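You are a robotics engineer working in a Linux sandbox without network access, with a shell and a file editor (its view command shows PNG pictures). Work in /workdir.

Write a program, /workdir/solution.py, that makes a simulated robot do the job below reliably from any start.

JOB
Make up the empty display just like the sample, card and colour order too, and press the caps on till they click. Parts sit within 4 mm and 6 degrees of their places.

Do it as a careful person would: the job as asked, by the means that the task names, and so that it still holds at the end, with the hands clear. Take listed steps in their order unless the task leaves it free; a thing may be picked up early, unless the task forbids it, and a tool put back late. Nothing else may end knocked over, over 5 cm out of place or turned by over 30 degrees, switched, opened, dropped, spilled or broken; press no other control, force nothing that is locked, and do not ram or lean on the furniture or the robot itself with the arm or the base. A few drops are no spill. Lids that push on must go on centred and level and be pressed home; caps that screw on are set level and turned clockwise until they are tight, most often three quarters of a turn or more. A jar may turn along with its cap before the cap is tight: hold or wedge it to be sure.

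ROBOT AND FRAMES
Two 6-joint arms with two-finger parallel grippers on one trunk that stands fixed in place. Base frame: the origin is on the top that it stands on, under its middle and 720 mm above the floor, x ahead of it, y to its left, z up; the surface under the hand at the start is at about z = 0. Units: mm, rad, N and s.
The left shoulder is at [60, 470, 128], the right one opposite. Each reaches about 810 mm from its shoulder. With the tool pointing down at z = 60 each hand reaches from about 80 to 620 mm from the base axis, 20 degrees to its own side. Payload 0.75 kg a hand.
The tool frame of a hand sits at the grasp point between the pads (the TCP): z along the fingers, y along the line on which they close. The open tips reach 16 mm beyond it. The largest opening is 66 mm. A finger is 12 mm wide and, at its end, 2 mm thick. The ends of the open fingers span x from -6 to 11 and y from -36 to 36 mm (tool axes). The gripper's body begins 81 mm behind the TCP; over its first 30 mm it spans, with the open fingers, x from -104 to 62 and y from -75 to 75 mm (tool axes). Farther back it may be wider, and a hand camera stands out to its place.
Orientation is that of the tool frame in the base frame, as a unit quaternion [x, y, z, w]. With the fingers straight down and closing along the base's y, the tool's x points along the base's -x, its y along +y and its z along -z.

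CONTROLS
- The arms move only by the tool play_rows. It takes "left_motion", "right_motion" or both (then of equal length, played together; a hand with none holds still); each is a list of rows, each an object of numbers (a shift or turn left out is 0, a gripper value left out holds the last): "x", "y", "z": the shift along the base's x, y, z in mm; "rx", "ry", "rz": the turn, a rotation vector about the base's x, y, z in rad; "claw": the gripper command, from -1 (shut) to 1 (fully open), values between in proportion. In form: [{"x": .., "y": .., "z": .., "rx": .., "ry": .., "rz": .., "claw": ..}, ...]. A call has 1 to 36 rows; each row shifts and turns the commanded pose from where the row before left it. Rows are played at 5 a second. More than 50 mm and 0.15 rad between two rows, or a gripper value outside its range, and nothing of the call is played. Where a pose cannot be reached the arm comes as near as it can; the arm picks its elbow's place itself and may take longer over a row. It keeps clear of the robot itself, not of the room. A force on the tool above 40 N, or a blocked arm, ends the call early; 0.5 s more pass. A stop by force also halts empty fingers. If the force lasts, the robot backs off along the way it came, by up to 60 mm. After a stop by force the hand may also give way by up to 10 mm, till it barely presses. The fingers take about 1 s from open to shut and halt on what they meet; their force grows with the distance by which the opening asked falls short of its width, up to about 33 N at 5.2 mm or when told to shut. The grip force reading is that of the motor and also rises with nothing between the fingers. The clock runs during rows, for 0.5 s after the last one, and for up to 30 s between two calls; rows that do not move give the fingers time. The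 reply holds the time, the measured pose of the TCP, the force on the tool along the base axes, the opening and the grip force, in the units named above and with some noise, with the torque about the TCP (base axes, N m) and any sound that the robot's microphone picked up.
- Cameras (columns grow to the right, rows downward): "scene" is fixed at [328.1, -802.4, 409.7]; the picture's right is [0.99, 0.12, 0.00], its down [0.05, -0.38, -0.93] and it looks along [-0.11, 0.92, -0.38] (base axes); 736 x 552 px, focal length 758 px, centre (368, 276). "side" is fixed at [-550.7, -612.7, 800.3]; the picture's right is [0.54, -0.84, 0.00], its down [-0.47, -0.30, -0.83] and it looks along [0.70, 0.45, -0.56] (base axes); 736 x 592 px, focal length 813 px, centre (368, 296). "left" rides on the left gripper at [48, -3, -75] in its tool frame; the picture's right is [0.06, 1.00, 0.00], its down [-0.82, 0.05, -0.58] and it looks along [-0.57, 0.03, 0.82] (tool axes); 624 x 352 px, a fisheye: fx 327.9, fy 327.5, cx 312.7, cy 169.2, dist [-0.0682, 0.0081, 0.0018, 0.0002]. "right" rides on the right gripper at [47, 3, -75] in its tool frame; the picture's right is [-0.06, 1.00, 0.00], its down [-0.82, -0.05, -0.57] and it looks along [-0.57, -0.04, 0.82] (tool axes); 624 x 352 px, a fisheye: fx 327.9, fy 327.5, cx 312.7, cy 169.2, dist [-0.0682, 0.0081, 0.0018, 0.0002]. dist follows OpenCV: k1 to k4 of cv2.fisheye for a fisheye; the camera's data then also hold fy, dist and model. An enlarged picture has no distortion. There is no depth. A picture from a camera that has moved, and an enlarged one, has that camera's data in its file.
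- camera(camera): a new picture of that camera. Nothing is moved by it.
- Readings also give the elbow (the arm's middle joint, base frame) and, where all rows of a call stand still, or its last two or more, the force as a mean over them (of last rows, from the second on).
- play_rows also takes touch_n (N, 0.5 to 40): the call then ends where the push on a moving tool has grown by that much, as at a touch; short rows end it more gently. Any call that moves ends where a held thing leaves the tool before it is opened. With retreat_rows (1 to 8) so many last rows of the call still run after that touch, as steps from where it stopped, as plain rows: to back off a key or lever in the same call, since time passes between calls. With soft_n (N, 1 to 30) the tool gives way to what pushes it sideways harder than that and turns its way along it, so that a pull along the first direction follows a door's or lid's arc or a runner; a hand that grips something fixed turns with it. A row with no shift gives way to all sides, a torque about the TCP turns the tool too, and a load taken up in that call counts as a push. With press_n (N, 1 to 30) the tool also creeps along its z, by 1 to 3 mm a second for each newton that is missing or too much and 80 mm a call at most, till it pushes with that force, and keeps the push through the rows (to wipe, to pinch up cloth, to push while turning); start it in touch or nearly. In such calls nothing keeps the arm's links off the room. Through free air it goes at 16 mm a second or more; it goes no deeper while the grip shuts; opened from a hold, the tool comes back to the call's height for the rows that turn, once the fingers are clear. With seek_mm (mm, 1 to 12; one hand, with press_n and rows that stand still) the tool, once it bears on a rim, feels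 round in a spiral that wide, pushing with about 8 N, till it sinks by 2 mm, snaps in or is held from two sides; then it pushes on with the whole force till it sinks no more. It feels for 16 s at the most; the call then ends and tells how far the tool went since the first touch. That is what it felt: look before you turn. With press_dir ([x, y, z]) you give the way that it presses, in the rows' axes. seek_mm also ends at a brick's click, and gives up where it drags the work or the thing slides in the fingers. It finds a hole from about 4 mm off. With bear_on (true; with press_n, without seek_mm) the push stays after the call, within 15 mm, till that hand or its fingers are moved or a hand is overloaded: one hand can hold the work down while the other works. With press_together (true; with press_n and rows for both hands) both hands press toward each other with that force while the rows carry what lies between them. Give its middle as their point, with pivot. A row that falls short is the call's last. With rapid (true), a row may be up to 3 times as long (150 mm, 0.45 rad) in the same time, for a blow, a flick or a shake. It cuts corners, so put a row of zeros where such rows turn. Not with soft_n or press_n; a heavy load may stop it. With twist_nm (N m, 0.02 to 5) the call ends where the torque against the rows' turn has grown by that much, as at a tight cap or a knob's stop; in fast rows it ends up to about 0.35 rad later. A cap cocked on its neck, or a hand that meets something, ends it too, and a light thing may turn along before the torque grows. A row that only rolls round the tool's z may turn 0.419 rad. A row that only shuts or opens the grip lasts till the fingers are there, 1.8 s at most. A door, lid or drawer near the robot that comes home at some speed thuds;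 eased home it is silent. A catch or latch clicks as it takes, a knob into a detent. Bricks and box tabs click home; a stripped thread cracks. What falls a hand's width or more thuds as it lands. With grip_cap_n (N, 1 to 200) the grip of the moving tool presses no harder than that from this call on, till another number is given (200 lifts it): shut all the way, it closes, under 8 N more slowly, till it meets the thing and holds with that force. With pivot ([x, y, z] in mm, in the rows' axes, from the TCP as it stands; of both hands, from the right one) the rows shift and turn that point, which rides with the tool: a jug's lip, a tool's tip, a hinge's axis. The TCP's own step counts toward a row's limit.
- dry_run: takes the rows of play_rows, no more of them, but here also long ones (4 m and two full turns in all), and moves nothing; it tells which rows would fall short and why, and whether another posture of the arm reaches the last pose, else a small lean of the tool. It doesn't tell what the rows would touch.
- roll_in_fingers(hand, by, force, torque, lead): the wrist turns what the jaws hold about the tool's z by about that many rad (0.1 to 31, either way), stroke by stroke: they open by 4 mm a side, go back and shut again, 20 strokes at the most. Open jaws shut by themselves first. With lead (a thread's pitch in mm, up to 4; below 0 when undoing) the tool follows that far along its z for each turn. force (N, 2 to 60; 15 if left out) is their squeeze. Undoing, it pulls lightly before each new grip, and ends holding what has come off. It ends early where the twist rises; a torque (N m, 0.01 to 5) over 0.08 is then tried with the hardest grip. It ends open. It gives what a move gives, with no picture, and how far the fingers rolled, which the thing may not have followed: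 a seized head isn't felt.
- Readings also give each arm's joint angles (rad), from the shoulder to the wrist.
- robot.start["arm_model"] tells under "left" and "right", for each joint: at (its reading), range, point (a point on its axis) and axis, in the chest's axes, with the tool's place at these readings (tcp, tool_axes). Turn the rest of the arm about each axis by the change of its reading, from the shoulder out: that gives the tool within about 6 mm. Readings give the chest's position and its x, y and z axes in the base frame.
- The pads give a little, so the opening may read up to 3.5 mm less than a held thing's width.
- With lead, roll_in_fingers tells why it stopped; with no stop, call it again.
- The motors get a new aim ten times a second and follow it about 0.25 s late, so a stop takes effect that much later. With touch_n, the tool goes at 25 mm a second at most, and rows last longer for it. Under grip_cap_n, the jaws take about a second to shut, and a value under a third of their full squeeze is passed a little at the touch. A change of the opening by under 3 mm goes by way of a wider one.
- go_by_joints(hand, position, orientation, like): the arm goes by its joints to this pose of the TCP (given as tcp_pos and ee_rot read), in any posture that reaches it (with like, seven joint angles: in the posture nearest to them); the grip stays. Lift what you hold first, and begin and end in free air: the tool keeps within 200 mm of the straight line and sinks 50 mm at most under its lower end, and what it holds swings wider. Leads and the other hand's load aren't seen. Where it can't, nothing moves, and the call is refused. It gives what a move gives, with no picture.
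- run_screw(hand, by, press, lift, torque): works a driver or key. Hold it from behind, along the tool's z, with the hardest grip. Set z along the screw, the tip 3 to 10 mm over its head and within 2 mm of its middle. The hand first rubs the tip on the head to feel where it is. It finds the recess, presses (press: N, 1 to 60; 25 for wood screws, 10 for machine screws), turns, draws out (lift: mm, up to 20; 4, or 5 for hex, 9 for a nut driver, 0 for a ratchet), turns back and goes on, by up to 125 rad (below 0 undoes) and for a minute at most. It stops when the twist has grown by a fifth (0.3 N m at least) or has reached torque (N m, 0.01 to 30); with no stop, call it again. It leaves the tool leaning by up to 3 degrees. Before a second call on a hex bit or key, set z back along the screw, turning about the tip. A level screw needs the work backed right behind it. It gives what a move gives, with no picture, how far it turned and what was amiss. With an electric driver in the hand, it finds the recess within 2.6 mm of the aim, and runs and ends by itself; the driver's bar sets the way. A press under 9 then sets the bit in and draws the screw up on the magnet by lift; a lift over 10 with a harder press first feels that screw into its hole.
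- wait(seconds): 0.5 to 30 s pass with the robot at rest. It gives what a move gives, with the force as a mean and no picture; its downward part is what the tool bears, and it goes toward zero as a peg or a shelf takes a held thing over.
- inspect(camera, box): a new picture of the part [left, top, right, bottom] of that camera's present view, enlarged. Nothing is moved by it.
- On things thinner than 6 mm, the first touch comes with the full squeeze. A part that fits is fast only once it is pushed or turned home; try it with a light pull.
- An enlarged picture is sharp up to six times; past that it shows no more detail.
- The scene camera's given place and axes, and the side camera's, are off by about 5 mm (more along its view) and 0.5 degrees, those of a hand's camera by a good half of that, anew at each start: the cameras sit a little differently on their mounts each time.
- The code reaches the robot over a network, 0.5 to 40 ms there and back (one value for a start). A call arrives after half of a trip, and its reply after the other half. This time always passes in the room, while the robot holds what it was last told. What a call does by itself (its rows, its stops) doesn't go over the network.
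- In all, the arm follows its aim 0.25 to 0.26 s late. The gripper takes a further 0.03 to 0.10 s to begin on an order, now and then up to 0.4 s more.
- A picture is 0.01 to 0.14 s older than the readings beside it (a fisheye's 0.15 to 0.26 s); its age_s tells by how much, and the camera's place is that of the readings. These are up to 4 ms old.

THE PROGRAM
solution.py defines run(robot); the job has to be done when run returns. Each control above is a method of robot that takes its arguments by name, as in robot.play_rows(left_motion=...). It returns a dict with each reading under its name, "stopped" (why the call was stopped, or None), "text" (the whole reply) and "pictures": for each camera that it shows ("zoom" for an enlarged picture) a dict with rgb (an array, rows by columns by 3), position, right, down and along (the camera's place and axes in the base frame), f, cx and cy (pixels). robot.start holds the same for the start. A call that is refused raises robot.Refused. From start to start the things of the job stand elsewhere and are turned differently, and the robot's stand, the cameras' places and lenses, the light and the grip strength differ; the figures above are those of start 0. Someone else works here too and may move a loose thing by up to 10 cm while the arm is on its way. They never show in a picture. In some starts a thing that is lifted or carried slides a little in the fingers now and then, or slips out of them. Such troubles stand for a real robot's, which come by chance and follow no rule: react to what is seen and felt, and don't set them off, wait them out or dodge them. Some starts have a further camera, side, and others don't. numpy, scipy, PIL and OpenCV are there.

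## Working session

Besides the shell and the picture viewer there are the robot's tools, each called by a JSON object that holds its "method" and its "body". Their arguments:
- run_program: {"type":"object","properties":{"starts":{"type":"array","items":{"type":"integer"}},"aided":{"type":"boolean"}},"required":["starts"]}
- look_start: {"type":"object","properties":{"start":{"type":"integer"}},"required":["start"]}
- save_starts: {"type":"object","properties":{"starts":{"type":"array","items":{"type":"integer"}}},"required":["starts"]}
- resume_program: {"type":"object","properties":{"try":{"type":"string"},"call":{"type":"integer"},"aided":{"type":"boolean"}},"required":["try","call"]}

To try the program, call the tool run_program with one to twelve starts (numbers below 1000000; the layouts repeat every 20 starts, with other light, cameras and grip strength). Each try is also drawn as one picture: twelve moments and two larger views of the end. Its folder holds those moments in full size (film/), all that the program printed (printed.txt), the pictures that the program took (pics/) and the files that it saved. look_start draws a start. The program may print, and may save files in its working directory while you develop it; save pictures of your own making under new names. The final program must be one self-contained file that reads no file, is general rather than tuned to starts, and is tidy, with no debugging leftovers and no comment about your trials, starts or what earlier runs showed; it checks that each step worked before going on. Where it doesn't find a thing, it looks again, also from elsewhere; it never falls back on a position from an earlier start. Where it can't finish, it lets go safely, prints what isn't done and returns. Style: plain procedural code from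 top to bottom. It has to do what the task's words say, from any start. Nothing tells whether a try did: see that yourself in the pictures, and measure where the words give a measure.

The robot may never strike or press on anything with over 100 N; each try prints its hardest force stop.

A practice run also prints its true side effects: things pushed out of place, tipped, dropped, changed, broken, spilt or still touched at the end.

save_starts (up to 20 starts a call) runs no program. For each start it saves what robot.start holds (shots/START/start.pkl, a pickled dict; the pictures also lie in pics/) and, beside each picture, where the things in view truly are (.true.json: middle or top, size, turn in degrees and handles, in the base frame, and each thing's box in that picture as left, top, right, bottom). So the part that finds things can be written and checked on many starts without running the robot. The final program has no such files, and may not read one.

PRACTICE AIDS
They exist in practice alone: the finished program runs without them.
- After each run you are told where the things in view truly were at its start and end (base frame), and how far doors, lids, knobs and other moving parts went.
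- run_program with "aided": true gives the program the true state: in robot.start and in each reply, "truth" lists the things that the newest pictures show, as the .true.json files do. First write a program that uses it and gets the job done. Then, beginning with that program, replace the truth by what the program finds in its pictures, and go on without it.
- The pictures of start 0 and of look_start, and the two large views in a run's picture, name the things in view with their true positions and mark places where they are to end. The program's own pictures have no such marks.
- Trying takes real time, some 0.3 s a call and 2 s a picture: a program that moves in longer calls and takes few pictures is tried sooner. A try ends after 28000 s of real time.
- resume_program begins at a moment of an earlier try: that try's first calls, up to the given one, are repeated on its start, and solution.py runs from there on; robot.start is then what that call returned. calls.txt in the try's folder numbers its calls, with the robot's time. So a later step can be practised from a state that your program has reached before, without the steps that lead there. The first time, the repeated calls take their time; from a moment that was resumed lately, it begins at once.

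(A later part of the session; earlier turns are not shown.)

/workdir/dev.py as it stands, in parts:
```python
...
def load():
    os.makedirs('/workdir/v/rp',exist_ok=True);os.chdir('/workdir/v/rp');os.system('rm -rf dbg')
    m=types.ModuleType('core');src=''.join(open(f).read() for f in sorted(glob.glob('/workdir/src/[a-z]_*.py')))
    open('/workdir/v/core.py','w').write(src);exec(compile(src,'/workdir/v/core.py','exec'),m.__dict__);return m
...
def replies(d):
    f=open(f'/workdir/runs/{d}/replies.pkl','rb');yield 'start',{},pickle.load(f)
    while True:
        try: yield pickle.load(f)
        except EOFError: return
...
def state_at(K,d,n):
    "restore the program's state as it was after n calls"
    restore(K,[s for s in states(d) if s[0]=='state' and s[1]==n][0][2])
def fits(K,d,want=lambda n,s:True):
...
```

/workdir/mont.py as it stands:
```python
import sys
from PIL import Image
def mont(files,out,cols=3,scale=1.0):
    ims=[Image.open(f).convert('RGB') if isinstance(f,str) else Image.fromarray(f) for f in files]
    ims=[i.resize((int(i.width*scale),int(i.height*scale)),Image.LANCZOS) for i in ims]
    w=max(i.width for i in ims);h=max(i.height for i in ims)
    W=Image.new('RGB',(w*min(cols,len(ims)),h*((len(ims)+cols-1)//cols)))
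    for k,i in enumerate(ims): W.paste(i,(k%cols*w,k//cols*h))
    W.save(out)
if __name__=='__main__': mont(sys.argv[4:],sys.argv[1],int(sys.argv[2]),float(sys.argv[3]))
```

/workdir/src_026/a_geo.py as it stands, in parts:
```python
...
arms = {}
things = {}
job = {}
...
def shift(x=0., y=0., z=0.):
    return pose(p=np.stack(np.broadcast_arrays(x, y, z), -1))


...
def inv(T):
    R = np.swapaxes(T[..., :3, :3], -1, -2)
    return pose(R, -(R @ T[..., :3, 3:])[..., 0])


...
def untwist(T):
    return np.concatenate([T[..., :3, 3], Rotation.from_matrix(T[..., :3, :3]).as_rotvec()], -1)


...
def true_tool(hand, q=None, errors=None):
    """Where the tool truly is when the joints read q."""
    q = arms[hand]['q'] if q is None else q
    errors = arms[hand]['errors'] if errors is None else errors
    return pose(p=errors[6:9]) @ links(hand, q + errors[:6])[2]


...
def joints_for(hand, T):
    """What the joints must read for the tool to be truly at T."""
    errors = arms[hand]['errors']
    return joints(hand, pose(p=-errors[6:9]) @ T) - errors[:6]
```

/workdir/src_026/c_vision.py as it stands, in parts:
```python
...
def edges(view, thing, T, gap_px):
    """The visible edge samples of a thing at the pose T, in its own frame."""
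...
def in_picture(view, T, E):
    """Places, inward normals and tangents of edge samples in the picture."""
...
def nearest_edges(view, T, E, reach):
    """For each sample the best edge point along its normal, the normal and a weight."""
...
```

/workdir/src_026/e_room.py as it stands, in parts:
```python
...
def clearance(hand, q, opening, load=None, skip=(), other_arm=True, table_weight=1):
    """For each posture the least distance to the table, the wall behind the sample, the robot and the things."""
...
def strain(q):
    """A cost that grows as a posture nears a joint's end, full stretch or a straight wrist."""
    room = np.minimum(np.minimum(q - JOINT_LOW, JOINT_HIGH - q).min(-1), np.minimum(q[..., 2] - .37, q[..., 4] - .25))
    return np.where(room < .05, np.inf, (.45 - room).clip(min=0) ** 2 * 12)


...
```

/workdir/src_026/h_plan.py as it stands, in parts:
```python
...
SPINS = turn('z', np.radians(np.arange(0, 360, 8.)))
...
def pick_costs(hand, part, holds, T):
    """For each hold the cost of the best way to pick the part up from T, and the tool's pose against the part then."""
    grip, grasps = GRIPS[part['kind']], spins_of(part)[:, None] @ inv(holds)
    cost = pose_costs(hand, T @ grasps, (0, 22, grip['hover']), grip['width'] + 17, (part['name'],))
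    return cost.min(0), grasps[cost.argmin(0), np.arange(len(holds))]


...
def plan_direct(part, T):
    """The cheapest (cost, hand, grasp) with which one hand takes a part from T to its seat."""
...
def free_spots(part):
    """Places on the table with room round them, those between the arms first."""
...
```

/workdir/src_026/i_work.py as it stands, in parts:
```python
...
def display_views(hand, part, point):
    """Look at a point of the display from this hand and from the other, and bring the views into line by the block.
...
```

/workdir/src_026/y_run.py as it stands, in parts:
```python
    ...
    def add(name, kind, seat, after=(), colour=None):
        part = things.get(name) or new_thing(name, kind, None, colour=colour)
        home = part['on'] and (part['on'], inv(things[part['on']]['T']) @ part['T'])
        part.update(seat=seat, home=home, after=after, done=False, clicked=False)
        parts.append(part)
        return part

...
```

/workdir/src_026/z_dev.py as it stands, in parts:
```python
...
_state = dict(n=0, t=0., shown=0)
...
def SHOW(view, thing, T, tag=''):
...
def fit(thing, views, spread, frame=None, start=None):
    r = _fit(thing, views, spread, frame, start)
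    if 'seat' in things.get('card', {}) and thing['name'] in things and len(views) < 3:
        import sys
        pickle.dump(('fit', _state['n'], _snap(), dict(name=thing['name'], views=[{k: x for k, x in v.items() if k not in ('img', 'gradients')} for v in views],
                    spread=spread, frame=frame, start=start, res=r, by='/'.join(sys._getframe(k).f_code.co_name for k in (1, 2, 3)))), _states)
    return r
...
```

View /workdir/runs/026_start27141/film.png

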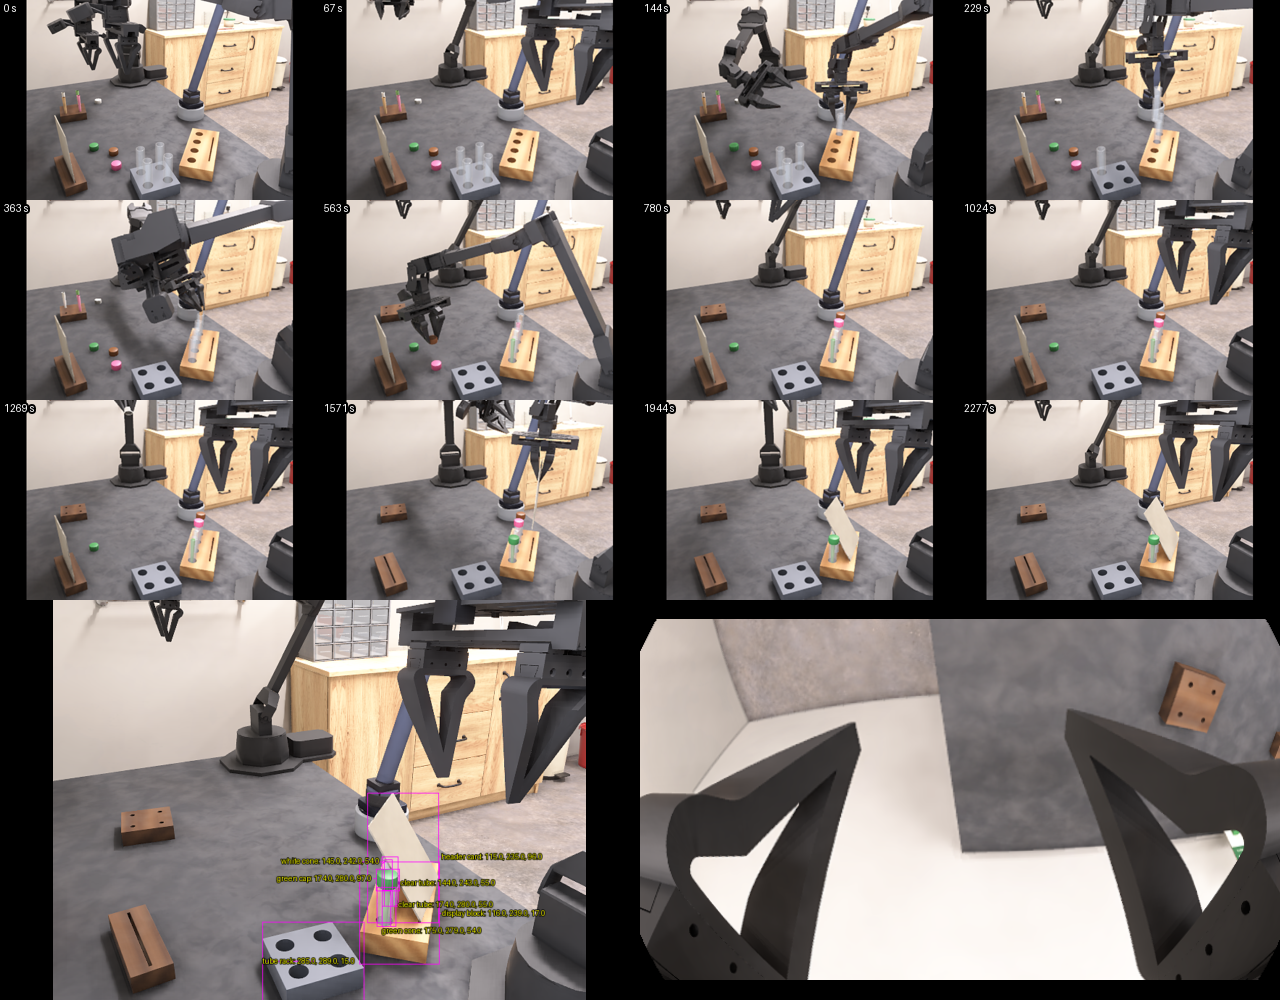

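```bash
cd /workdir && sed -n '300,307p;386,470p' runs/026_start27141/log.txt | cut -c1-150; cat dev.py; cat src/e_room.py
```

```text
[413 731s] PLAN white cap inf 2.01 right 10.00 [ 2.15  3.19 19.94]
[415 738s]   fit white cap 0.76 83 [ 0.93  0.95  0.27 -0.   -0.   -0.  ]
[417 742s] settle right 1 [ 1.3   0.95 -1.71] [-0.12  0.15  0.02]
[418 742s]   fit white cap 0.76 86 [-0.46  0.37 -0.14  0.   -0.   -0.  ]
[419 744s] settle right 1 [ 0.02  0.95 -1.38] [-0.11  0.18  0.06]
[420 745s] gripped white cap 25.70
[423 750s] TROUBLE there is no place to set the white cap down
[465 842s]   fit block 0.71 844 [ 0.79 -0.93 -0.19 -0.16  0.03  0.11]
[778 1522s] PLAN card 0.02 0.02 left -0.00 [ -2.5  -0.  122. ]
[781 1530s]   fit holder 1.00 104 [ 0.57 -0.88 -1.01 -0.01  0.01 -0.12]
[781 1530s]   fit card 0.76 83 [ 0.01  0.04 -0.   -0.73 -0.    0.12]
[784 1535s] settle left 2 [-0.58  0.49 -0.71] [ 0.16  0.25 -0.02]
[785 1535s]   fit card 0.99 84 [-0.   -0.21  0.02  0.13 -0.   -0.05]
[788 1539s] settle left 2 [-0.33  0.3  -1.24] [ 0.1   0.09 -0.01]
[789 1541s] gripped card 1.10
[794 1556s] watch right 2.20 [315.  25. 135.] 380.00
[797 1562s] watch right 2.82 [255.  50. 270.] 470.00
[799 1571s]   block left 0.95 128 [-0.73  0.78 -0.11  0.03 -0.03  0.06]
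[799 1571s]   block right 1.00 488 [-1.39  0.83 -1.54 -0.2  -0.06  0.03]
[799 1571s]   block right 0.98 565 [-0.93  1.15 -1.6   0.11 -0.    0.09]
[799 1571s]   held card 0.89 283 [-0.78  0.44  0.61  0.39 -0.38  0.1 ]
[805 1580s] settle left 2 [ 0.62  0.4  -0.99] [-0.08 -0.19  0.27]
[807 1580s] watch right 1.87 [315.  25.  45.] 380.00
[809 1584s]   block left 0.67 131 [-0.46 -0.76  0.02 -0.01  0.01  0.08]
[809 1584s]   block right 0.97 463 [-0.39  1.77 -1.48  0.07 -0.04  0.06]
[809 1584s]   block right 0.98 462 [-0.35  2.38 -0.52  0.2   0.05 -0.13]
[809 1584s]   wider 0.82 (0.83 0.83 0.82 0.84 0.85 0.82 0.87 0.82 0.83 0.68 0.84 0.82 0.86 0.81 0.86)
[809 1584s]   held card 0.82 382 [ 0.7   0.09 -0.85  0.04 -0.37 -0.1 ]
[813 1590s] settle left 4 [-0.38 -0.12  0.01] [-0.1   0.04  0.09]
[813 1590s] dip from [-53.51  -0.99   4.52]
[814 1593s] dip to [-48.73  -3.87  -2.87]
[816 1593s] watch right 2.61 [255.  50. 270.] 470.00
[818 1597s]   block left 0.77 167 [ 0.49 -0.14 -0.43  0.01 -0.   -0.02]
[818 1597s]   block right 0.96 405 [-1.32  2.36 -0.89  0.07  0.02  0.02]
[818 1597s]   block right 0.95 448 [-0.3   1.31 -0.65  0.02 -0.1   0.1 ]
[818 1597s]   wider 0.78 (0.76 0.74 0.78 0.78 0.70 0.69 0.69 0.84 0.84 0.81 0.83 0.82 0.78 0.63 0.77)
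[818 1597s]   held card 0.78 351 [-3.54  2.36  0.44  0.4   2.03 -0.26]
[818 1597s] dip seen [-53.49  -1.53  -0.67]
[818 1597s] BLOCKED card 0 0 0 drift [ 0.08 -1.07]
[822 1604s] settle left 3 [ 0.26 -0.85  0.13] [-0.12 -0.06  0.15]
[824 1604s] watch right 1.87 [315.  25.  45.] 380.00
[826 1608s]   block left 0.71 129 [-0.62  0.17  0.28 -0.02  0.    0.1 ]
[826 1608s]   block right 0.96 456 [-0.12  1.98 -1.3   0.1  -0.03 -0.03]
[826 1608s]   block right 0.97 483 [-0.74  2.45 -0.77  0.16  0.03 -0.09]
[826 1608s]   wider 0.72 (0.72 0.80 0.75 0.76 0.68 0.74 0.73 0.64 0.65 0.72 0.82 0.72 0.83 0.28 0.87)
[826 1608s]   held card 0.87 246 [ -6.07  -2.62 -20.16  -0.86   2.56  -0.07]
[829 1614s] settle left 3 [0.02 0.25 0.28] [ 0.02  0.01 -0.01]
[829 1614s] dip from [-52.28   0.38   4.8 ]
[830 1616s] dip to [-48.75   4.75 -10.57]
[832 1616s] watch right 2.61 [255.  50. 270.] 470.00
[834 1620s]   block left 0.74 149 [-0.12  0.23 -0.3   0.01  0.02 -0.02]
[834 1620s]   block right 0.97 429 [-0.85  2.04 -0.71  0.08 -0.01  0.01]
[834 1620s]   block right 0.96 489 [ 1.57  1.76  0.37  0.01 -0.33  0.14]
[834 1620s]   wider 0.76 (0.76 0.76 0.76 0.76 0.77 0.76 0.76 0.74 0.81 0.80 0.78 0.75)
[834 1620s]   held card 0.76 283 [-0.47 -0.16 -0.1  -0.09  0.01 -0.09]
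[834 1620s] dip seen [-49.65   3.62 -10.51]
[835 1623s] swing [[ 55.79  -0.19   6.91] [-63.43  -0.25  -6.78]]
[836 1624s] swing [[ 56.83  -0.48   5.36] [-62.27  -0.28  -9.3 ]]
[837 1626s] swing [[ 56.68  -0.84   1.54] [-63.12  -1.25  -5.38]]
[838 1627s] swing [[ 58.65  -2.11  -4.66] [-61.35  -1.79  -5.07]]
[840 1627s] watch right 1.87 [315.  25.  45.] 380.00
[842 1632s]   block left 0.70 155 [ 0.53 -0.06  0.09  0.   -0.02 -0.  ]
[842 1632s]   block right 0.95 434 [-0.5   1.67 -0.81  0.09 -0.04  0.  ]
[842 1632s]   block right 0.97 377 [-0.53  1.97 -0.22  0.22  0.03 -0.12]
[842 1632s]   wider 0.85 (0.84 0.86 0.90 0.85 0.86 0.82 0.86 0.73 0.69 0.69 0.64 0.79)
[842 1632s]   held card 0.85 262 [ 0.8   0.43 -0.37  0.17 -0.01 -0.  ]
[842 1632s] swung [[ 58.62  -2.04  -5.55] [-61.38  -1.72  -5.98]]
[842 1632s] going in [-1.38 -1.88 20.24 -0.13 -0.2  -0.16]
[843 1635s] going in [-0.82 -2.01 14.99 -0.38  0.09 -0.24]
[844 1636s] going in [-0.38 -1.59  7.29 -0.08  0.01  0.19]
[845 1638s] going in [-0.69 -1.53  5.63 -0.09  0.01  0.14]
[847 1640s] going in [-0.03 -2.44  4.85  0.12 -0.31  0.06]
[849 1643s] going in [-1.58 -3.05  4.72 -0.24 -0.11 -0.01]
[851 1646s] going in [-0.86 -3.28  4.93 -0.28 -0.06  0.01]
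[857 1652s] watch right 2.61 [255.  50. 270.] 470.00
[859 1656s]   block left 0.31 126 [-1.33  0.39  0.1  -0.01 -0.02 -0.12]
[859 1656s]   block right 0.94 351 [-1.04  2.29 -0.36  0.13 -0.01 -0.04]
[859 1656s]   block right 0.90 412 [ 0.75 -0.35 -0.33  0.05 -0.06  0.07]
[859 1656s]   fit card 0.25 242 [ 0.04 -0.19 -6.85  2.92  0.01  0.01]
[859 1656s] TROUBLE the card does not sit in its place
[894 1728s]   fit block 0.49 661 [ 1.09 -2.87  0.85 -0.08 -0.01 -0.03]
[894 1728s]   fit holder 0.97 330 [ 0.74  0.8   0.56 -0.   -0.02  0.15]
[894 1728s]   fit tube rack 0.80 653 [-0.55 -0.3   0.32 -0.02 -0.02 -0.02]
[894 1728s]   fit cone rack 0.94 352 [ 0.15  0.11 -0.28  0.   -0.01 -0.03]
[894 1728s] watch left 2.49 [135.  50. 180.] 300.00
[897 1736s]   fit block 0.98 250 [-1.09  0.58  0.29 -0.12  0.09  0.16]
[897 1736s]   fit card 0.23 131 [ 0.06  0.04 -0.53 -0.38  0.02  0.01]
[897 1736s]   fit card 0.35 144 [-3.61  0.14 11.51 -0.04  5.13  0.02]
[897 1736s] watch left 1.91 [180.  50. 180.] 300.00
[900 1743s]   fit holder 0.99 178 [-1.57 -0.6  -0.75  0.02  0.02 -0.01]
[900 1743s]   fit card 0.05 135 [ 0.02 -0.07 -1.66  0.86  0.02 -0.03]
[900 1743s]   fit card 0.21 226 [ 1.68 -1.36 23.22 -1.37  0.61  0.17]
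[900 1743s] LOST card False
"offline helpers: K=load(); replay(K,'runs/NNN') re-runs the program on the logged replies"
import glob,pickle,sys,os,types,numpy as np,cv2,time
sys.path.insert(0,'/workdir')
from mont import mont
def load():
    os.makedirs('/workdir/v/rp',exist_ok=True);os.chdir('/workdir/v/rp');os.system('rm -rf dbg')
    m=types.ModuleType('core');src=''.join(open(f).read() for f in sorted(glob.glob('/workdir/src/[a-z]_*.py')))
    open('/workdir/v/core.py','w').write(src);exec(compile(src,'/workdir/v/core.py','exec'),m.__dict__);return m
class End(BaseException): pass
class Replay:
    replay=1;Refused=KeyError
    def __init__(s,d,upto=10**9): s.f=open(f'/workdir/runs/{d}/replies.pkl','rb');s.start=pickle.load(s.f);s.n=0;s.upto=upto
    def __getattr__(s,name):
        def call(**k):
            if s.n>=s.upto: raise End
            try: n,kk,r=pickle.load(s.f)
            except EOFError: raise End
            s.n+=1
            if n!=name: print('replay diverged at',s.n,name,n);raise End
            return r
        return call
def replay(K,d,upto=10**9):
    try: K.run(Replay(d,upto))
    except End: pass
def replies(d):
    f=open(f'/workdir/runs/{d}/replies.pkl','rb');yield 'start',{},pickle.load(f)
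    while True:
        try: yield pickle.load(f)
        except EOFError: return
def states(d):
    f=open(f'/workdir/runs/{d}/states.pkl','rb')
    while True:
        try: yield pickle.load(f)
        except EOFError: return
def restore(K,snap):
    for store,new in zip((K.arms,K.things,K.job),snap): store.clear();store.update(new)
    for t in K.things.values(): t['shapes']=K.shapes_of(t['kind'],t['colour'])
def state_at(K,d,n):
    "restore the program's state as it was after n calls"
    restore(K,[s for s in states(d) if s[0]=='state' and s[1]==n][0][2])
def fits(K,d,want=lambda n,s:True):
    "yields (n, fit inputs) with the state restored"
    R=list(replies(d))
    for s in states(d):
        if s[0]=='fit' and want(s[1],s[3]):
            restore(K,s[2]);K._state['n']=s[1]
            for v in s[3]['views']: v.update(img=R[v['n']][2]['pictures']['zoom']['rgb'].astype(np.float32),gradients={})
            yield s[1],s[3]
# ---------------------------------------------------------------- keeping clear

GRIP_POINT = np.array([2.5, 0, 8])
LEAST_GAP = 1.5
# Balls (x, y, z, radius) that cover a finger, from its inner face outwards, and the gripper's body.
FINGER_BALLS = np.array([(2.5 + side * width, r, z, r) for z, width, r in
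                         ((15, 3.5, 1.8), (9, 5, 2.5), (2, 7, 4), (-7, 9, 6), (-19, 12, 8.5), (-34, 17, 11), (-52, 16, 13))
                         for side in (-1, 0, 1)])
BODY_BALLS = np.array([(0, y, -86, 22) for y in (-56, -28, 0, 28, 56)] + [(48, 0, -88, 22), (28, 0, -105, 25), (-45, 0, -112, 27)]
                      + [(-88, y, -111, 30) for y in (-22, 22)] + [(0, 0, z, 42) for z in (-125, -165, -205)], float)
FIXTURES = [rod((0, 110), 62, None)] + [rod((0, 150), 105, None, shoulder(h)[:2]) for h in HANDS]
TRUNK_BALLS = np.array([(0, 0, 25, 55), (0, 0, 80, 42)] + [(-.33 * z, 0, 100 + z, 28) for z in range(0, 650, 25)])


def distance(shape, X):
    """Signed distance of points from a solid."""
    if shape['form'] == 'box':
        d = abs(X - shape['mid']) - shape['half']
    else:
        (z0, z1), off = shape['z'][[0, -1]], X[..., :2] - shape['at']
        d = np.stack([np.hypot(off[..., 0], off[..., 1]) - max(shape['r']), abs(X[..., 2] - (z0 + z1) / 2) - (z1 - z0) / 2], -1)
    return np.linalg.norm(d.clip(min=0), axis=-1) + d.max(-1).clip(max=0)


def thing_balls(thing):
    """Balls that cover a part, in its own frame."""
    if thing['kind'] == 'card':
        return np.array([(x, 0, z, 3) for x in np.linspace(-58, 58, 7) for z in np.linspace(2, 143, 7)])
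    (z0, z1), r = thing['shapes'][0]['z'][[0, -1]], max(thing['shapes'][0]['r'])
    return np.array([(0, 0, z, r) for z in np.linspace(z0 + r * .6, z1 - r * .6, 6)])


def tool_balls(tool, opening, load=None):
    """Centres and radii of the balls that cover a gripper and its load, a (thing, pose in the tool) pair."""
    finger = FINGER_BALLS + [0, opening / 2, 0, 0]
    balls = [finger, finger * [1, -1, 1, 1], BODY_BALLS + [0, 0, 0, 5]]
    if load:
        cover = thing_balls(load[0])
        balls.append(np.c_[apply(load[1], cover[:, :3]), cover[:, 3]])
    balls = np.vstack(balls)
    return apply(tool, balls[:, :3]), balls[:, 3]


def arm_balls(hand, q, opening, load=None):
    """The same for an arm from its elbow on."""
    elbow, wrist, tool = links(hand, q + arms[hand]['errors'][:6])
    centres, radii = tool_balls(tool, opening, load)
    along = np.linspace(0, 1, 7)[:, None]
    forearm = elbow[..., None, :3, 3] * (1 - along) + wrist[..., None, :3, 3] * along
    return np.concatenate([centres, forearm], -2) + arms[hand]['errors'][6:9], np.r_[radii, np.full(len(along), 50.)]


def present_balls(hand):
    return arm_balls(hand, arms[hand]['q'], arms[hand]['opening'])


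def rest_of_robot(hand):
    """The balls that cover the trunk and the other arm."""
    centres, radii = present_balls(other(hand))
    return np.r_[centres, TRUNK_BALLS[:, :3]], np.r_[radii, TRUNK_BALLS[:, 3]]


def load_of(hand):
    name = arms[hand]['load']
    return (things[name], arms[hand]['hold']) if name else None


def balls_apart(these, those):
    """The least gap between two sets of balls; the first may come in many postures."""
    (X, radii), (Y, others) = these, those
    squares = np.sum(X ** 2, -1)[..., None] - 2 * X @ Y.T + np.sum(Y ** 2, -1)
    return np.min(np.sqrt(abs(squares)) - radii[:, None] - others, (-1, -2))


def clearance(hand, q, opening, load=None, skip=(), other_arm=True, table_weight=1):
    """For each posture the least distance to the table, the wall behind the sample, the robot and the things."""
    X, radii = arm_balls(hand, q, opening, load)
    gap = (X[..., 2] - radii - LEAST_GAP) * table_weight + radii + LEAST_GAP
    for shape in FIXTURES:
        gap = np.minimum(gap, distance(shape, X))
    if 'sample' in things:
        behind = apply(inv(things['sample']['T']), X)[..., 1]
        gap = np.minimum(gap, 80 - behind)
    for name, thing in things.items():
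        if name not in skip and name != arms[hand]['load'] and (other_arm or thing['on'] != other(hand)):
            near = np.sum((X - thing['T'][:3, 3]) ** 2, -1) < (SIZES[thing['kind']] + 90) ** 2
            for shape in solids(thing) if near.any() else ():
                gap[near] = np.minimum(gap[near], distance(shape, apply(inv(thing['T']), X[near])))
    robot = rest_of_robot(hand) if other_arm else (TRUNK_BALLS[:, :3], TRUNK_BALLS[:, 3])
    return np.minimum(np.min(gap - radii, -1), balls_apart((X, radii), robot))


def strain(q):
    """A cost that grows as a posture nears a joint's end, full stretch or a straight wrist."""
    room = np.minimum(np.minimum(q - JOINT_LOW, JOINT_HIGH - q).min(-1), np.minimum(q[..., 2] - .37, q[..., 4] - .25))
    return np.where(room < .05, np.inf, (.45 - room).clip(min=0) ** 2 * 12)


def between(a, b, count):
    return a + np.linspace(0, 1, count)[:, None] * (b - a)


def route(hand, goal):
    """Postures through which the arm gets to the goal in free air, raised and folded no more than needed; or None."""
    opening, load = arms[hand]['opening'], load_of(hand)
    ends = np.array([arms[hand]['q'], goal])
    end_gaps, end_places = clearance(hand, ends, opening, load), links(hand, ends)[2][:, :3, 3]

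    def shortfall(a, b):
        q = between(a, b, int(abs(b - a) @ [25, 25, 20, 8, 10, 5]) + 3)
        away = np.linalg.norm(links(hand, q)[2][:, None, :3, 3] - end_places, axis=2)
        wanted = np.min(end_gaps - 2 + .25 * away, 1).clip(max=30)
        return max(0, np.max((wanted - clearance(hand, q, opening, load)) / wanted.clip(min=4)))

    def ways_out(end):
        raised = joints_for(hand, shift(z=np.arange(60., 0, -10)) @ true_tool(hand, end))
        found = []
        for detour, first in enumerate([end] + [q for q in raised if q[2] > .35 and abs(q - end).max() < .7][:1]):
            so_far = shortfall(end, first)
            for lift, fold in [(0, 0)] + [(lift, fold) for lift in (.08, .17, .3, .45, .6) for fold in (0, .25, .6)]:
                q = np.clip(first + [0, -lift - fold * .7, fold, 0, lift - fold * .3, 0], JOINT_LOW + .04, JOINT_HIGH - .04)
                found.append((max(so_far, shortfall(first, q)), lift + fold * .6 + detour * .15, first, q))
        return found

    best, firsts, lasts = (.5, None), ways_out(ends[0]), ways_out(goal)
    for a, b in sorted(((a, b) for a in firsts for b in lasts), key=lambda pair: 30 * max(pair[0][0], pair[1][0]) + pair[0][1] + pair[1][1]):
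        if max(a[0], b[0]) < best[0]:
            best = min(best, (max(a[0], b[0], shortfall(a[3], b[3])), [a[2], a[3], b[3], b[2], goal]), key=lambda option: option[0])
    return best[1]
```

```bash
cd /workdir && ls runs/026_start27141/dbg | grep -E "^08(09|18|26|42)" | grep card; python3 mont.py v/m.png 3 0.62 $(ls runs/026_start27141/dbg/08{18,26,42}*card.jpg)
```

```text
0809_467_card.jpg
0809_468_card.jpg
0809_469_card.jpg
0818_473_card.jpg
0818_474_card.jpg
0818_475_card.jpg
0826_479_card.jpg
0826_480_card.jpg
0826_481_card.jpg
0842_491_card.jpg
0842_492_card.jpg
0842_493_card.jpg
```

```bash
cd /workdir && cat src/c_vision.py
```

```text
# ---------------------------------------------------------------- fitting shapes to pictures

WIDE = (80, 0, 544, 352)
# Against a background as pale as this, a thing's tint says nothing.
PALE = 150


def camera_pose(picture):
    axes = np.array([picture['right'], picture['down'], picture['along']], float).T
    return pose(Rotation.from_matrix(axes).as_matrix(), picture['position'])


def make_view(hand, picture):
    """A hand camera's picture with the calibrated camera pose and the grippers that may show in it."""
    q = fused(hand, arms[hand]['q'], camera_pose(picture) @ inv(arms[hand]['stated mount']))
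    return dict(hand=hand, q=q, C=true_camera(hand, q), img=picture['rgb'].astype(np.float32), gradients={}, f=picture['f'],
                centre=np.array([picture['cx'], picture['cy']]), opening=arms[hand]['opening'], robot=rest_of_robot(hand))


def project(view, Y):
    return Y[..., :2] / np.maximum(Y[..., 2:], 1e-3) * view['f'] + view['centre']


def sample(img, uv):
    grid = (uv - .5).astype(np.float32).reshape(len(uv), -1, 2)
    return cv2.remap(img, grid, None, cv2.INTER_LINEAR, borderMode=cv2.BORDER_REPLICATE).reshape(uv.shape[:-1] + (3,))


def in_sight(view, X, skip=None, margin=1.5, through_tubes=True):
    """Which points lie in the picture, hidden neither by the camera's own fingers nor by a thing."""
    eye, mount = view['C'][:3, 3], arms[view['hand']]['mount']
    Y = apply(inv(view['C']), X)
    uv = project(view, Y)
    seen = (Y[:, 2] > 10) & np.all((uv > 5) & (uv < np.array(view['img'].shape[1::-1]) - 5), 1)
    for side in (-1, 1):
        seen[seen] = ~blocked(mount[:3, 3], apply(mount, Y[seen]), finger_hull(side, view['opening']), margin)
    rays = unit(X - eye)
    for thing in things.values():
        to_foot = thing['T'][:3, 3] - eye
        near = seen & (to_foot @ to_foot - (rays @ to_foot) ** 2 < SIZES[thing['kind']] ** 2)
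        if thing['name'] != skip and near.any():
            back = inv(thing['T'])
            for shape in solids(thing):
                if not (shape['clear'] and through_tubes):
                    seen[near] &= ~blocked(apply(back, eye), apply(back, X[near]), shape['hull'], margin / 2)
    return seen


def past_robot(view, X):
    """Which points neither the trunk nor the other arm hides."""
    (centres, radii), eye = view['robot'], view['C'][:3, 3]
    rays = X - eye
    reach = ((centres - eye) @ rays.T / np.sum(rays ** 2, 1)).clip(0, 1)
    return np.all(np.linalg.norm(eye + reach[..., None] * rays - centres[:, None], axis=2) > radii[:, None], 0)


def edges(view, thing, T, gap_px):
    """The visible edge samples of a thing at the pose T, in its own frame."""
    eye = apply(inv(T), view['C'][:3, 3])
    gap = max(.8, gap_px * np.linalg.norm(eye - [0, 0, 25]) / view['f'])
    parts = [outline(shape, eye, gap) for shape in thing['shapes']]
    E, owner = np.vstack(parts), np.repeat(np.arange(len(parts)), [len(part) for part in parts])
    seen = in_sight(view, apply(T, E[:, :3]), thing['name']) & past_robot(view, apply(T, E[:, :3]))
    for k, shape in enumerate(thing['shapes']):
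        if k and 'hull' in shape:
            seen &= (owner == k) | ~blocked(eye, E[:, :3], shape['hull'], .5)
    foreshortening = np.linalg.norm(np.cross(E[:, 3:6], unit(E[:, :3] - eye)), axis=1)
    return E[np.diff(np.round(np.cumsum(seen * foreshortening)), prepend=0) > 0]


def in_picture(view, T, E):
    """Places, inward normals and tangents of edge samples in the picture."""
    M = inv(view['C']) @ T
    Y = apply(M, E[:, :3])
    uv = project(view, Y)
    tangent = unit(project(view, Y + .05 * E[:, 3:6] @ M[:3, :3].T) - uv)
    normal = tangent[:, ::-1] * [1, -1]
    inward = project(view, Y + .05 * E[:, 6:9] @ M[:3, :3].T) - uv
    return uv, normal * np.where(np.sum(inward * normal, 1) < 0, -1, 1)[:, None], tangent


def picture_motion(view, T, E, frame):
    """How edge samples move in the picture with a small twist about the frame: samples x 2 x 6."""
    X = apply(inv(frame) @ T, E[:, :3])
    M = inv(view['C']) @ frame
    Y = apply(M, X)
    G = view['f'] / Y[:, 2, None, None] * (M[:2, :3] - (Y[:, :2] / Y[:, 2:])[:, :, None] * M[2, :3])
    return np.concatenate([G, np.cross(X[:, None], G)], -1)


def nearest_edges(view, T, E, reach):
    """For each sample the best edge point along its normal, the normal and a weight."""
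    uv, normal, tangent = in_picture(view, T, E)
    steps = np.arange(-reach - 1.5, reach + 1.6, .5)
    strip = uv[:, None, None] + steps[:, None, None] * normal[:, None, None] + np.array([-1.5, 0, 1.5])[:, None] * tangent[:, None, None]
    colours = sample(view['img'], strip).mean(2)
    change, steps = colours[:, 4:] - colours[:, :-4], steps[2:-2]
    size = np.linalg.norm(change, axis=2)
    right_way = (np.einsum('nsc,nc->ns', change, E[:, 9:]) > -.03 * size) | (colours[:, :-4].min(2) > PALE)
    peak = (size[:, 1:-1] >= size[:, :-2]) & (size[:, 1:-1] > size[:, 2:]) & right_way[:, 1:-1]
    score = peak * np.sqrt(size[:, 1:-1]) * np.exp(-.5 * (steps[1:-1] / reach) ** 2)
    k = score.argmax(1) + 1
    a, b, c = (size[np.arange(len(E)), k + d] for d in (-1, 0, 1))
    offset = steps[k] + .25 * np.clip((a - c) / (a - 2 * b + c - 1e-6), -1, 1)
    return uv + offset[:, None] * normal, normal, np.clip((b - 6) / 30, 0, 1) * (score.max(1) > 0)


def gradients(view, step):
    """The picture's colour gradients on a grid of this step, and where it is pale on either side."""
    if step not in view['gradients']:
        small = cv2.GaussianBlur(cv2.resize(view['img'], None, fx=1 / step, fy=1 / step, interpolation=cv2.INTER_AREA), (0, 0), .9)
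        both = np.array([cv2.Sobel(small, cv2.CV_32F, *d).transpose(2, 0, 1) / 4 for d in ((1, 0), (0, 1))], np.float16)
        pale = cv2.erode(small.min(2), np.ones((3, 3))) > .8 * PALE
        view['gradients'][step] = np.pad(both, ((0, 0), (0, 0), (17, 17), (17, 17))), np.pad(pale, 17)
    return view['gradients'][step]


def edge_maps(view, T, E, step):
    """Around each sample, on a grid of 33 x 33 steps, how much the picture looks like its edge."""
    uv, normal, _ = in_picture(view, T, E)
    both, pale = (np.array([image[..., v + 1:v + 34, u + 1:u + 34].T for u, v in (uv / step).astype(int)]) for image in gradients(view, step))
    patches = both.astype(np.float32)
    across = np.einsum('nuvcd,nd->ncuv', patches, normal.astype(np.float32))
    power = np.sum(across ** 2, 1)
    aligned = (power / (np.einsum('nuvcd,nuvcd->nuv', patches, patches) + 1e-3)) ** 2
    right_way = np.einsum('ncuv,nc->nuv', across, E[:, 9:].astype(np.float32)) >= 0
    return (right_way | pale) * aligned ** 2 * power / (power + 40)


def rough_fit(thing, views, T, frame, spread):
    """The pose near T at which the outline meets the most edges, by a random search."""
    maps, motions = [], []
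    for view in views:
        E = edges(view, thing, T, 8)
        E = E[::len(E) * len(views) // 200 + 1]
        if len(E) > 3:
            motion = picture_motion(view, T, E, frame) * spread
            step = 1.5 ** max(0, round(np.log(np.sqrt(np.mean(np.sum(motion ** 2, 2))) / 6) / np.log(1.5)))
            maps.append(edge_maps(view, T, E, step))
            motions.append(motion / step)
    if not maps:
        return T
    maps, motions = np.concatenate(maps), np.concatenate(motions).astype(np.float32)
    random = np.random.default_rng(0)
    guesses = np.zeros((1, 6))
    for width, count in ((1.2, 3000), (.4, 900), (.15, 500), (.06, 300)):
        guesses = np.r_[guesses, guesses[np.arange(count) % len(guesses)] + width * random.normal(size=(count, 6))]
        u, v = ((motions[:, k] @ guesses.T.astype(np.float32) + 16.5).clip(0, 32).astype(np.int32) for k in (0, 1))
        score = maps.take(u * 33 + v + np.arange(len(maps))[:, None] * 33 ** 2).mean(0) - .003 * np.sum(guesses ** 2, 1)
        guesses = guesses[np.argsort(-score)[:30]]
    return frame @ twist(guesses[0] * spread) @ inv(frame) @ T


def fit(thing, views, spread, frame=None, start=None):
    """Fit a thing's pose to its edges; spread tells how far it may be shifted and turned about the frame.

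    Gives the pose, the share of edge samples that were found, their count and the pose's information matrix.
    """
    start = thing['T'] if start is None else start
    frame, spread = start if frame is None else frame, np.array(spread, float)
    T = rough_fit(thing, views, rough_fit(thing, views, start, frame, spread), frame, spread / 4)
    for reach in (5, 3, 2):
        seen = [(view, E, *nearest_edges(view, T, E, reach)) for view in views for E in [edges(view, thing, T, 4)] if len(E)]
        if not seen:
            return dict(T=start, share=0., count=0, information=np.zeros((6, 6)))
        weight = np.concatenate([s[4] for s in seen])
        for scale in reach * np.array([.6, .35, .25, .2]):
            miss = np.concatenate([np.sum((in_picture(view, T, E)[0] - found) * normal, 1) for view, E, found, normal, _ in seen])
            J = np.concatenate([np.einsum('ni,nij->nj', normal, picture_motion(view, T, E, frame)) for view, E, _, normal, _ in seen])
            w = weight / (1 + (miss / scale) ** 2) ** 2 / (3 * scale) ** 2
            information = J.T @ (J * w[:, None])
            pull = J.T @ (w * miss) + untwist(inv(frame) @ T @ inv(start) @ frame) / spread ** 2
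            T = frame @ twist(-np.linalg.solve(information + np.diag(spread ** -2), pull)) @ inv(frame) @ T
    ribbed = thing.get('kind') == 'cap'
    return dict(T=T, share=np.mean((abs(miss) < 1 + .7 * ribbed) & (weight > .1)), count=len(miss), information=information)


# ---------------------------------------------------------------- finding things on the table

CELL = 3.


def colour_terms(rgb):
    """Lightness, warmth and greenness, as logarithms."""
    return np.log(rgb + 12.) @ np.array([[1 / 3, 1, -.5], [1 / 3, 0, 1], [1 / 3, -1, -.5]], np.float32)


def table_colour(view):
    if 'table' not in view:
        x, y = np.meshgrid(np.arange(60, 560, 8.), np.arange(-480, 480, 8.))
        X = np.c_[x.ravel(), y.ravel(), 0 * x.ravel()]
        X = X[in_sight(view, X, margin=6)]
        uv = project(view, apply(inv(view['C']), X)) if len(X) > 50 else np.mgrid[10:600:20, 10:300:20].reshape(2, -1).T
        view['table'] = np.median(colour_terms(sample(view['img'], uv)), 0)
    return view['table']


def colours_at(views, X, skip=None):
    """The colours of points against the table's, as the median of the views that show them; nan where none does."""
    colours = np.full((len(views), len(X), 3), np.inf, np.float32)
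    for row, view in zip(colours, views):
        seen = in_sight(view, X, skip, 4)
        if seen.any():
            uv = project(view, apply(inv(view['C']), X[seen]))
            uv = np.pad(uv, ((0, -len(uv) % 100), (0, 0))).reshape(-1, 100, 2)
            row[seen] = colour_terms(sample(view['img'], uv).reshape(-1, 3)[:seen.sum()]) - table_colour(view)
    count = np.isfinite(colours[:, :, 0]).sum(0)
    colours.sort(0)
    middle = (colours[(count - 1) // 2, np.arange(len(X))] + colours[count // 2, np.arange(len(X))]) / 2
    return np.where(count[:, None] > 0, middle, np.nan)


def top_view(views, z, area, skip=None):
    X = np.moveaxis(np.mgrid[area[0]:area[1]:CELL, area[2]:area[3]:CELL, z:z + 1], 0, -1)[:, :, 0].astype(float)
    return X, colours_at(views, X.reshape(-1, 3), skip).reshape(X.shape)
```

View /workdir/v/m.png

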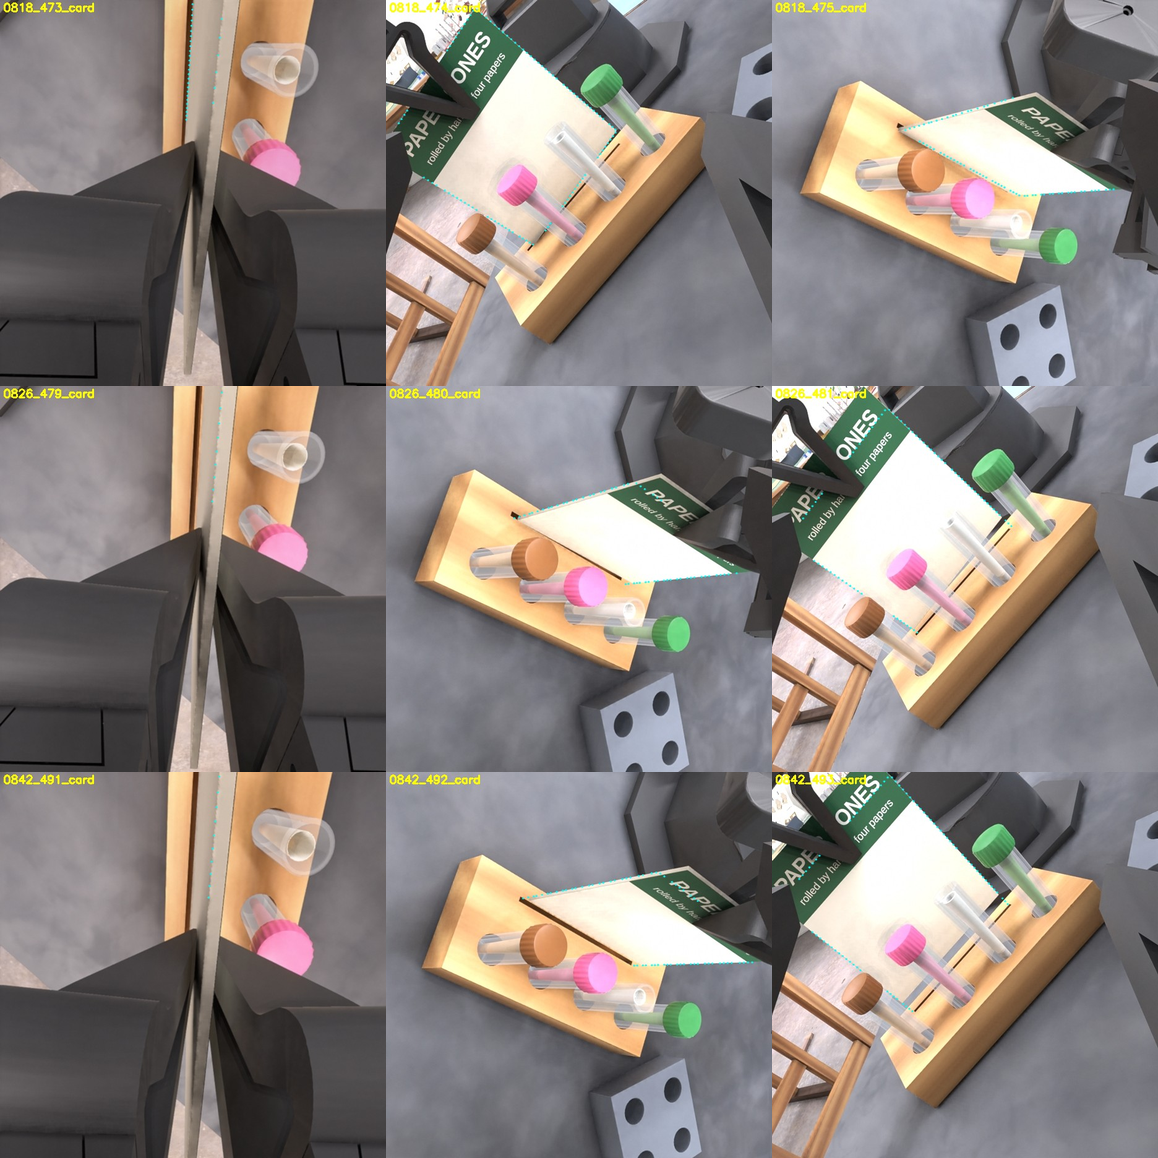

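```bash
cd /workdir && export OMP_NUM_THREADS=1 OPENBLAS_NUM_THREADS=1 && cat > t35.py <<'EOF'
from dev import *
K=load();d='026_start27141'
seen=set()
for n,s in fits(K,d,lambda n,s:s['name']=='card' and n in(799,809,818,826)):
    if n in seen: continue
    seen.add(n)
    T=s['res']['T'];card=K.things['card']
    out=[]
    for v in s['views']:
        E=K.edges(v,card,T,4);f,nm,w=K.nearest_edges(v,T,E,2)
        miss=np.sum((K.in_picture(v,T,E)[0]-f)*nm,1);ok=(abs(miss)<1)&(w>.1)
        grp=np.where(E[:,2]<.5,0,np.where(E[:,2]>144.5,1,np.where(E[:,0]<0,2,3)))
        out.append(v['hand']+' '+' '.join('%s %d/%d'%(g,ok[grp==k].sum(),(grp==k).sum()) for k,g in enumerate(('bot','top','L','R'))))
        if n==826: K.SHOW(v,card,T)
    print(n,round(s['res']['share'],2),s['res']['count'],' | '.join(out))
state_at(K,d,423)
cap=K.things['white cap'];hold=K.arms['right']['hold']
print(K.untwist(hold), cap['T'])
for spot in K.free_spots(cap)[:24:4]:
    c,g=K.pick_costs('right',cap,hold[None],spot)
    tools=spot@K.SPINS@K.inv(hold);q=K.joints_for('right',tools);ok=np.isfinite(K.strain(q))
    gap=K.clearance('right',q[ok],43,skip=('white cap',),other_arm=False,table_weight=4)
    print(spot[:2,3],c,K.plan_direct(cap,spot)[0],gap.max())
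EOF
python3 t35.py; python3 mont.py v/m.png 3 0.75 v/rp/dbg/*.jpg
```

```text
[ 1.16 -0.02 18.22 -1.4   2.63 -0.12] [[   1.     -0.     -0.    290.55]
 [   0.      1.     -0.   -264.3 ]
 [   0.      0.      1.     43.34]
 [   0.      0.      0.      1.  ]]
[260.   0.] [inf] 0.005991086821633135 -0.6949883353397235
[260. -20.] [inf] 0.005966483715359969 -0.6949883353397306
[280. -20.] [inf] 0.005829525999467906 -0.6949883353397377
[300. -20.] [inf] 0.0057208670405250375 -0.6949883353396098
[320.   0.] [inf] 0.006007996485468372 -0.6949883353397093
[280. -40.] [inf] 0.005814579285821927 -0.6949883353397022Traceback (most recent call last):
  File "/workdir/mont.py", line 10, in <module>
    if __name__=='__main__': mont(sys.argv[4:],sys.argv[1],int(sys.argv[2]),float(sys.argv[3]))
                             ~~~~^^^^^^^^^^^^^^^^^^^^^^^^^^^^^^^^^^^^^^^^^^^^^^^^^^^^^^^^^^^^^^
  File "/workdir/mont.py", line 4, in mont
    ims=[Image.open(f).convert('RGB') if isinstance(f,str) else Image.fromarray(f) for f in files]
         ~~~~~~~~~~^^^
    fp = builtins.open(filename, "rb")
FileNotFoundError: [Errno 2] No such file or directory: 'v/rp/dbg/*.jpg'
```

```bash
cd /workdir && export OMP_NUM_THREADS=1 OPENBLAS_NUM_THREADS=1 && sed -i 's/and len(views) < 3:/and len(views) < 4:/' src/z_dev.py && cat > t35.py <<'EOF'
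"re-measure the held card from a logged state: t35.py RUN n_first ..."
from dev import *
K=load();d=sys.argv[1]
R=list(replies(d))
class Rb:
    Refused=KeyError
    def __getattr__(s,name):
        def call(**k):
            K._state['n']+=1;n,kk,r=R[K._state['n']];assert n==name,(n,name);return r
        return call
for n0 in map(int,sys.argv[2:]):
    state_at(K,d,n0);K.job['robot']=Rb();K._state['n']=n0
    card=K.things['card'];hand=card['on']
    views=K.display_views(hand,card,card['T'][:3,3])
    tool=K.true_tool(hand,views[0]['q']);card['T']=tool@K.arms[hand]['hold']
    r=K.fit(card,views,np.array(K.IN_FINGERS)/2,tool@K.shift(*K.GRIP_POINT));T=r['T']
    out=[]
    for v in views:
        E=K.edges(v,card,T,4);f,nm,w=K.nearest_edges(v,T,E,2)
        miss=np.sum((K.in_picture(v,T,E)[0]-f)*nm,1);ok=(abs(miss)<1)&(w>.1)
        grp=np.where(E[:,2]<.5,0,np.where(E[:,2]>144.5,1,np.where(E[:,0]<0,2,3)))
        out.append(v['hand']+' '+' '.join('%s %d/%d'%(g,ok[grp==k].sum(),(grp==k).sum()) for k,g in enumerate(('bot','top','L','R'))))
        K.SHOW(v,card,T,'c')
    print(n0,round(r['share'],2),r['count'],K.untwist(K.inv(card['T'])@T)*np.repeat([1,57.3],3),' | '.join(out))
EOF
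python3 t35.py 026_start27141 805 822; python3 mont.py v/m.png 3 0.75 v/rp/dbg/*_c.jpg
```

```text
Traceback (most recent call last):
  File "/workdir/t35.py", line 16, in <module>
    r=K.fit(card,views,np.array(K.IN_FINGERS)/2,tool@K.shift(*K.GRIP_POINT));T=r['T']
  File "/workdir/v/core.py", line 1778, in fit
    spread=spread, frame=frame, start=start, res=r, by='/'.join(sys._getframe(k).f_code.co_name for k in (1, 2, 3)))), _states)
                                                       ~~~~~~~~^^^^^^^^^^^^^^^^^^^^^^^^^^^^^^^^^^^^^^^^^^^^^^^^^^^^
  File "/workdir/v/core.py", line 1778, in <genexpr>
    spread=spread, frame=frame, start=start, res=r, by='/'.join(sys._getframe(k).f_code.co_name for k in (1, 2, 3)))), _states)
                                                                ~~~~~~~~~~~~~^^^
ValueError: call stack is not deep enough
Traceback (most recent call last):
  File "/workdir/mont.py", line 10, in <module>
    if __name__=='__main__': mont(sys.argv[4:],sys.argv[1],int(sys.argv[2]),float(sys.argv[3]))
                             ~~~~^^^^^^^^^^^^^^^^^^^^^^^^^^^^^^^^^^^^^^^^^^^^^^^^^^^^^^^^^^^^^^
  File "/workdir/mont.py", line 4, in mont
    ims=[Image.open(f).convert('RGB') if isinstance(f,str) else Image.fromarray(f) for f in files]
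         ~~~~~~~~~~^^^
FileNotFoundError: [Errno 2] No such file or directory: 'v/rp/dbg/*_c.jpg'
```

```bash
cd /workdir && export OMP_NUM_THREADS=1 OPENBLAS_NUM_THREADS=1 && sed -i 's/r=K.fit(card/r=K._fit(card/' t35.py && python3 t35.py 026_start27141 805 822; python3 mont.py v/m.png 3 0.75 v/rp/dbg/*_c.jpg
```

```text
805 0.82 382 [ 0.7   0.09 -0.85  0.04 -0.37 -0.1 ] left bot 44/44 top 12/12 L 0/0 R 0/0 | right bot 47/55 top 0/0 L 10/43 R 35/43 | right bot 37/43 top 25/25 L 47/50 R 58/67
822 0.72 367 [-4.91 -1.38  0.48 -0.42  2.43  0.  ] left bot 44/44 top 0/13 L 0/0 R 0/0 | right bot 1/55 top 0/0 L 38/45 R 19/40 | right bot 40/44 top 26/26 L 34/35 R 58/66
```

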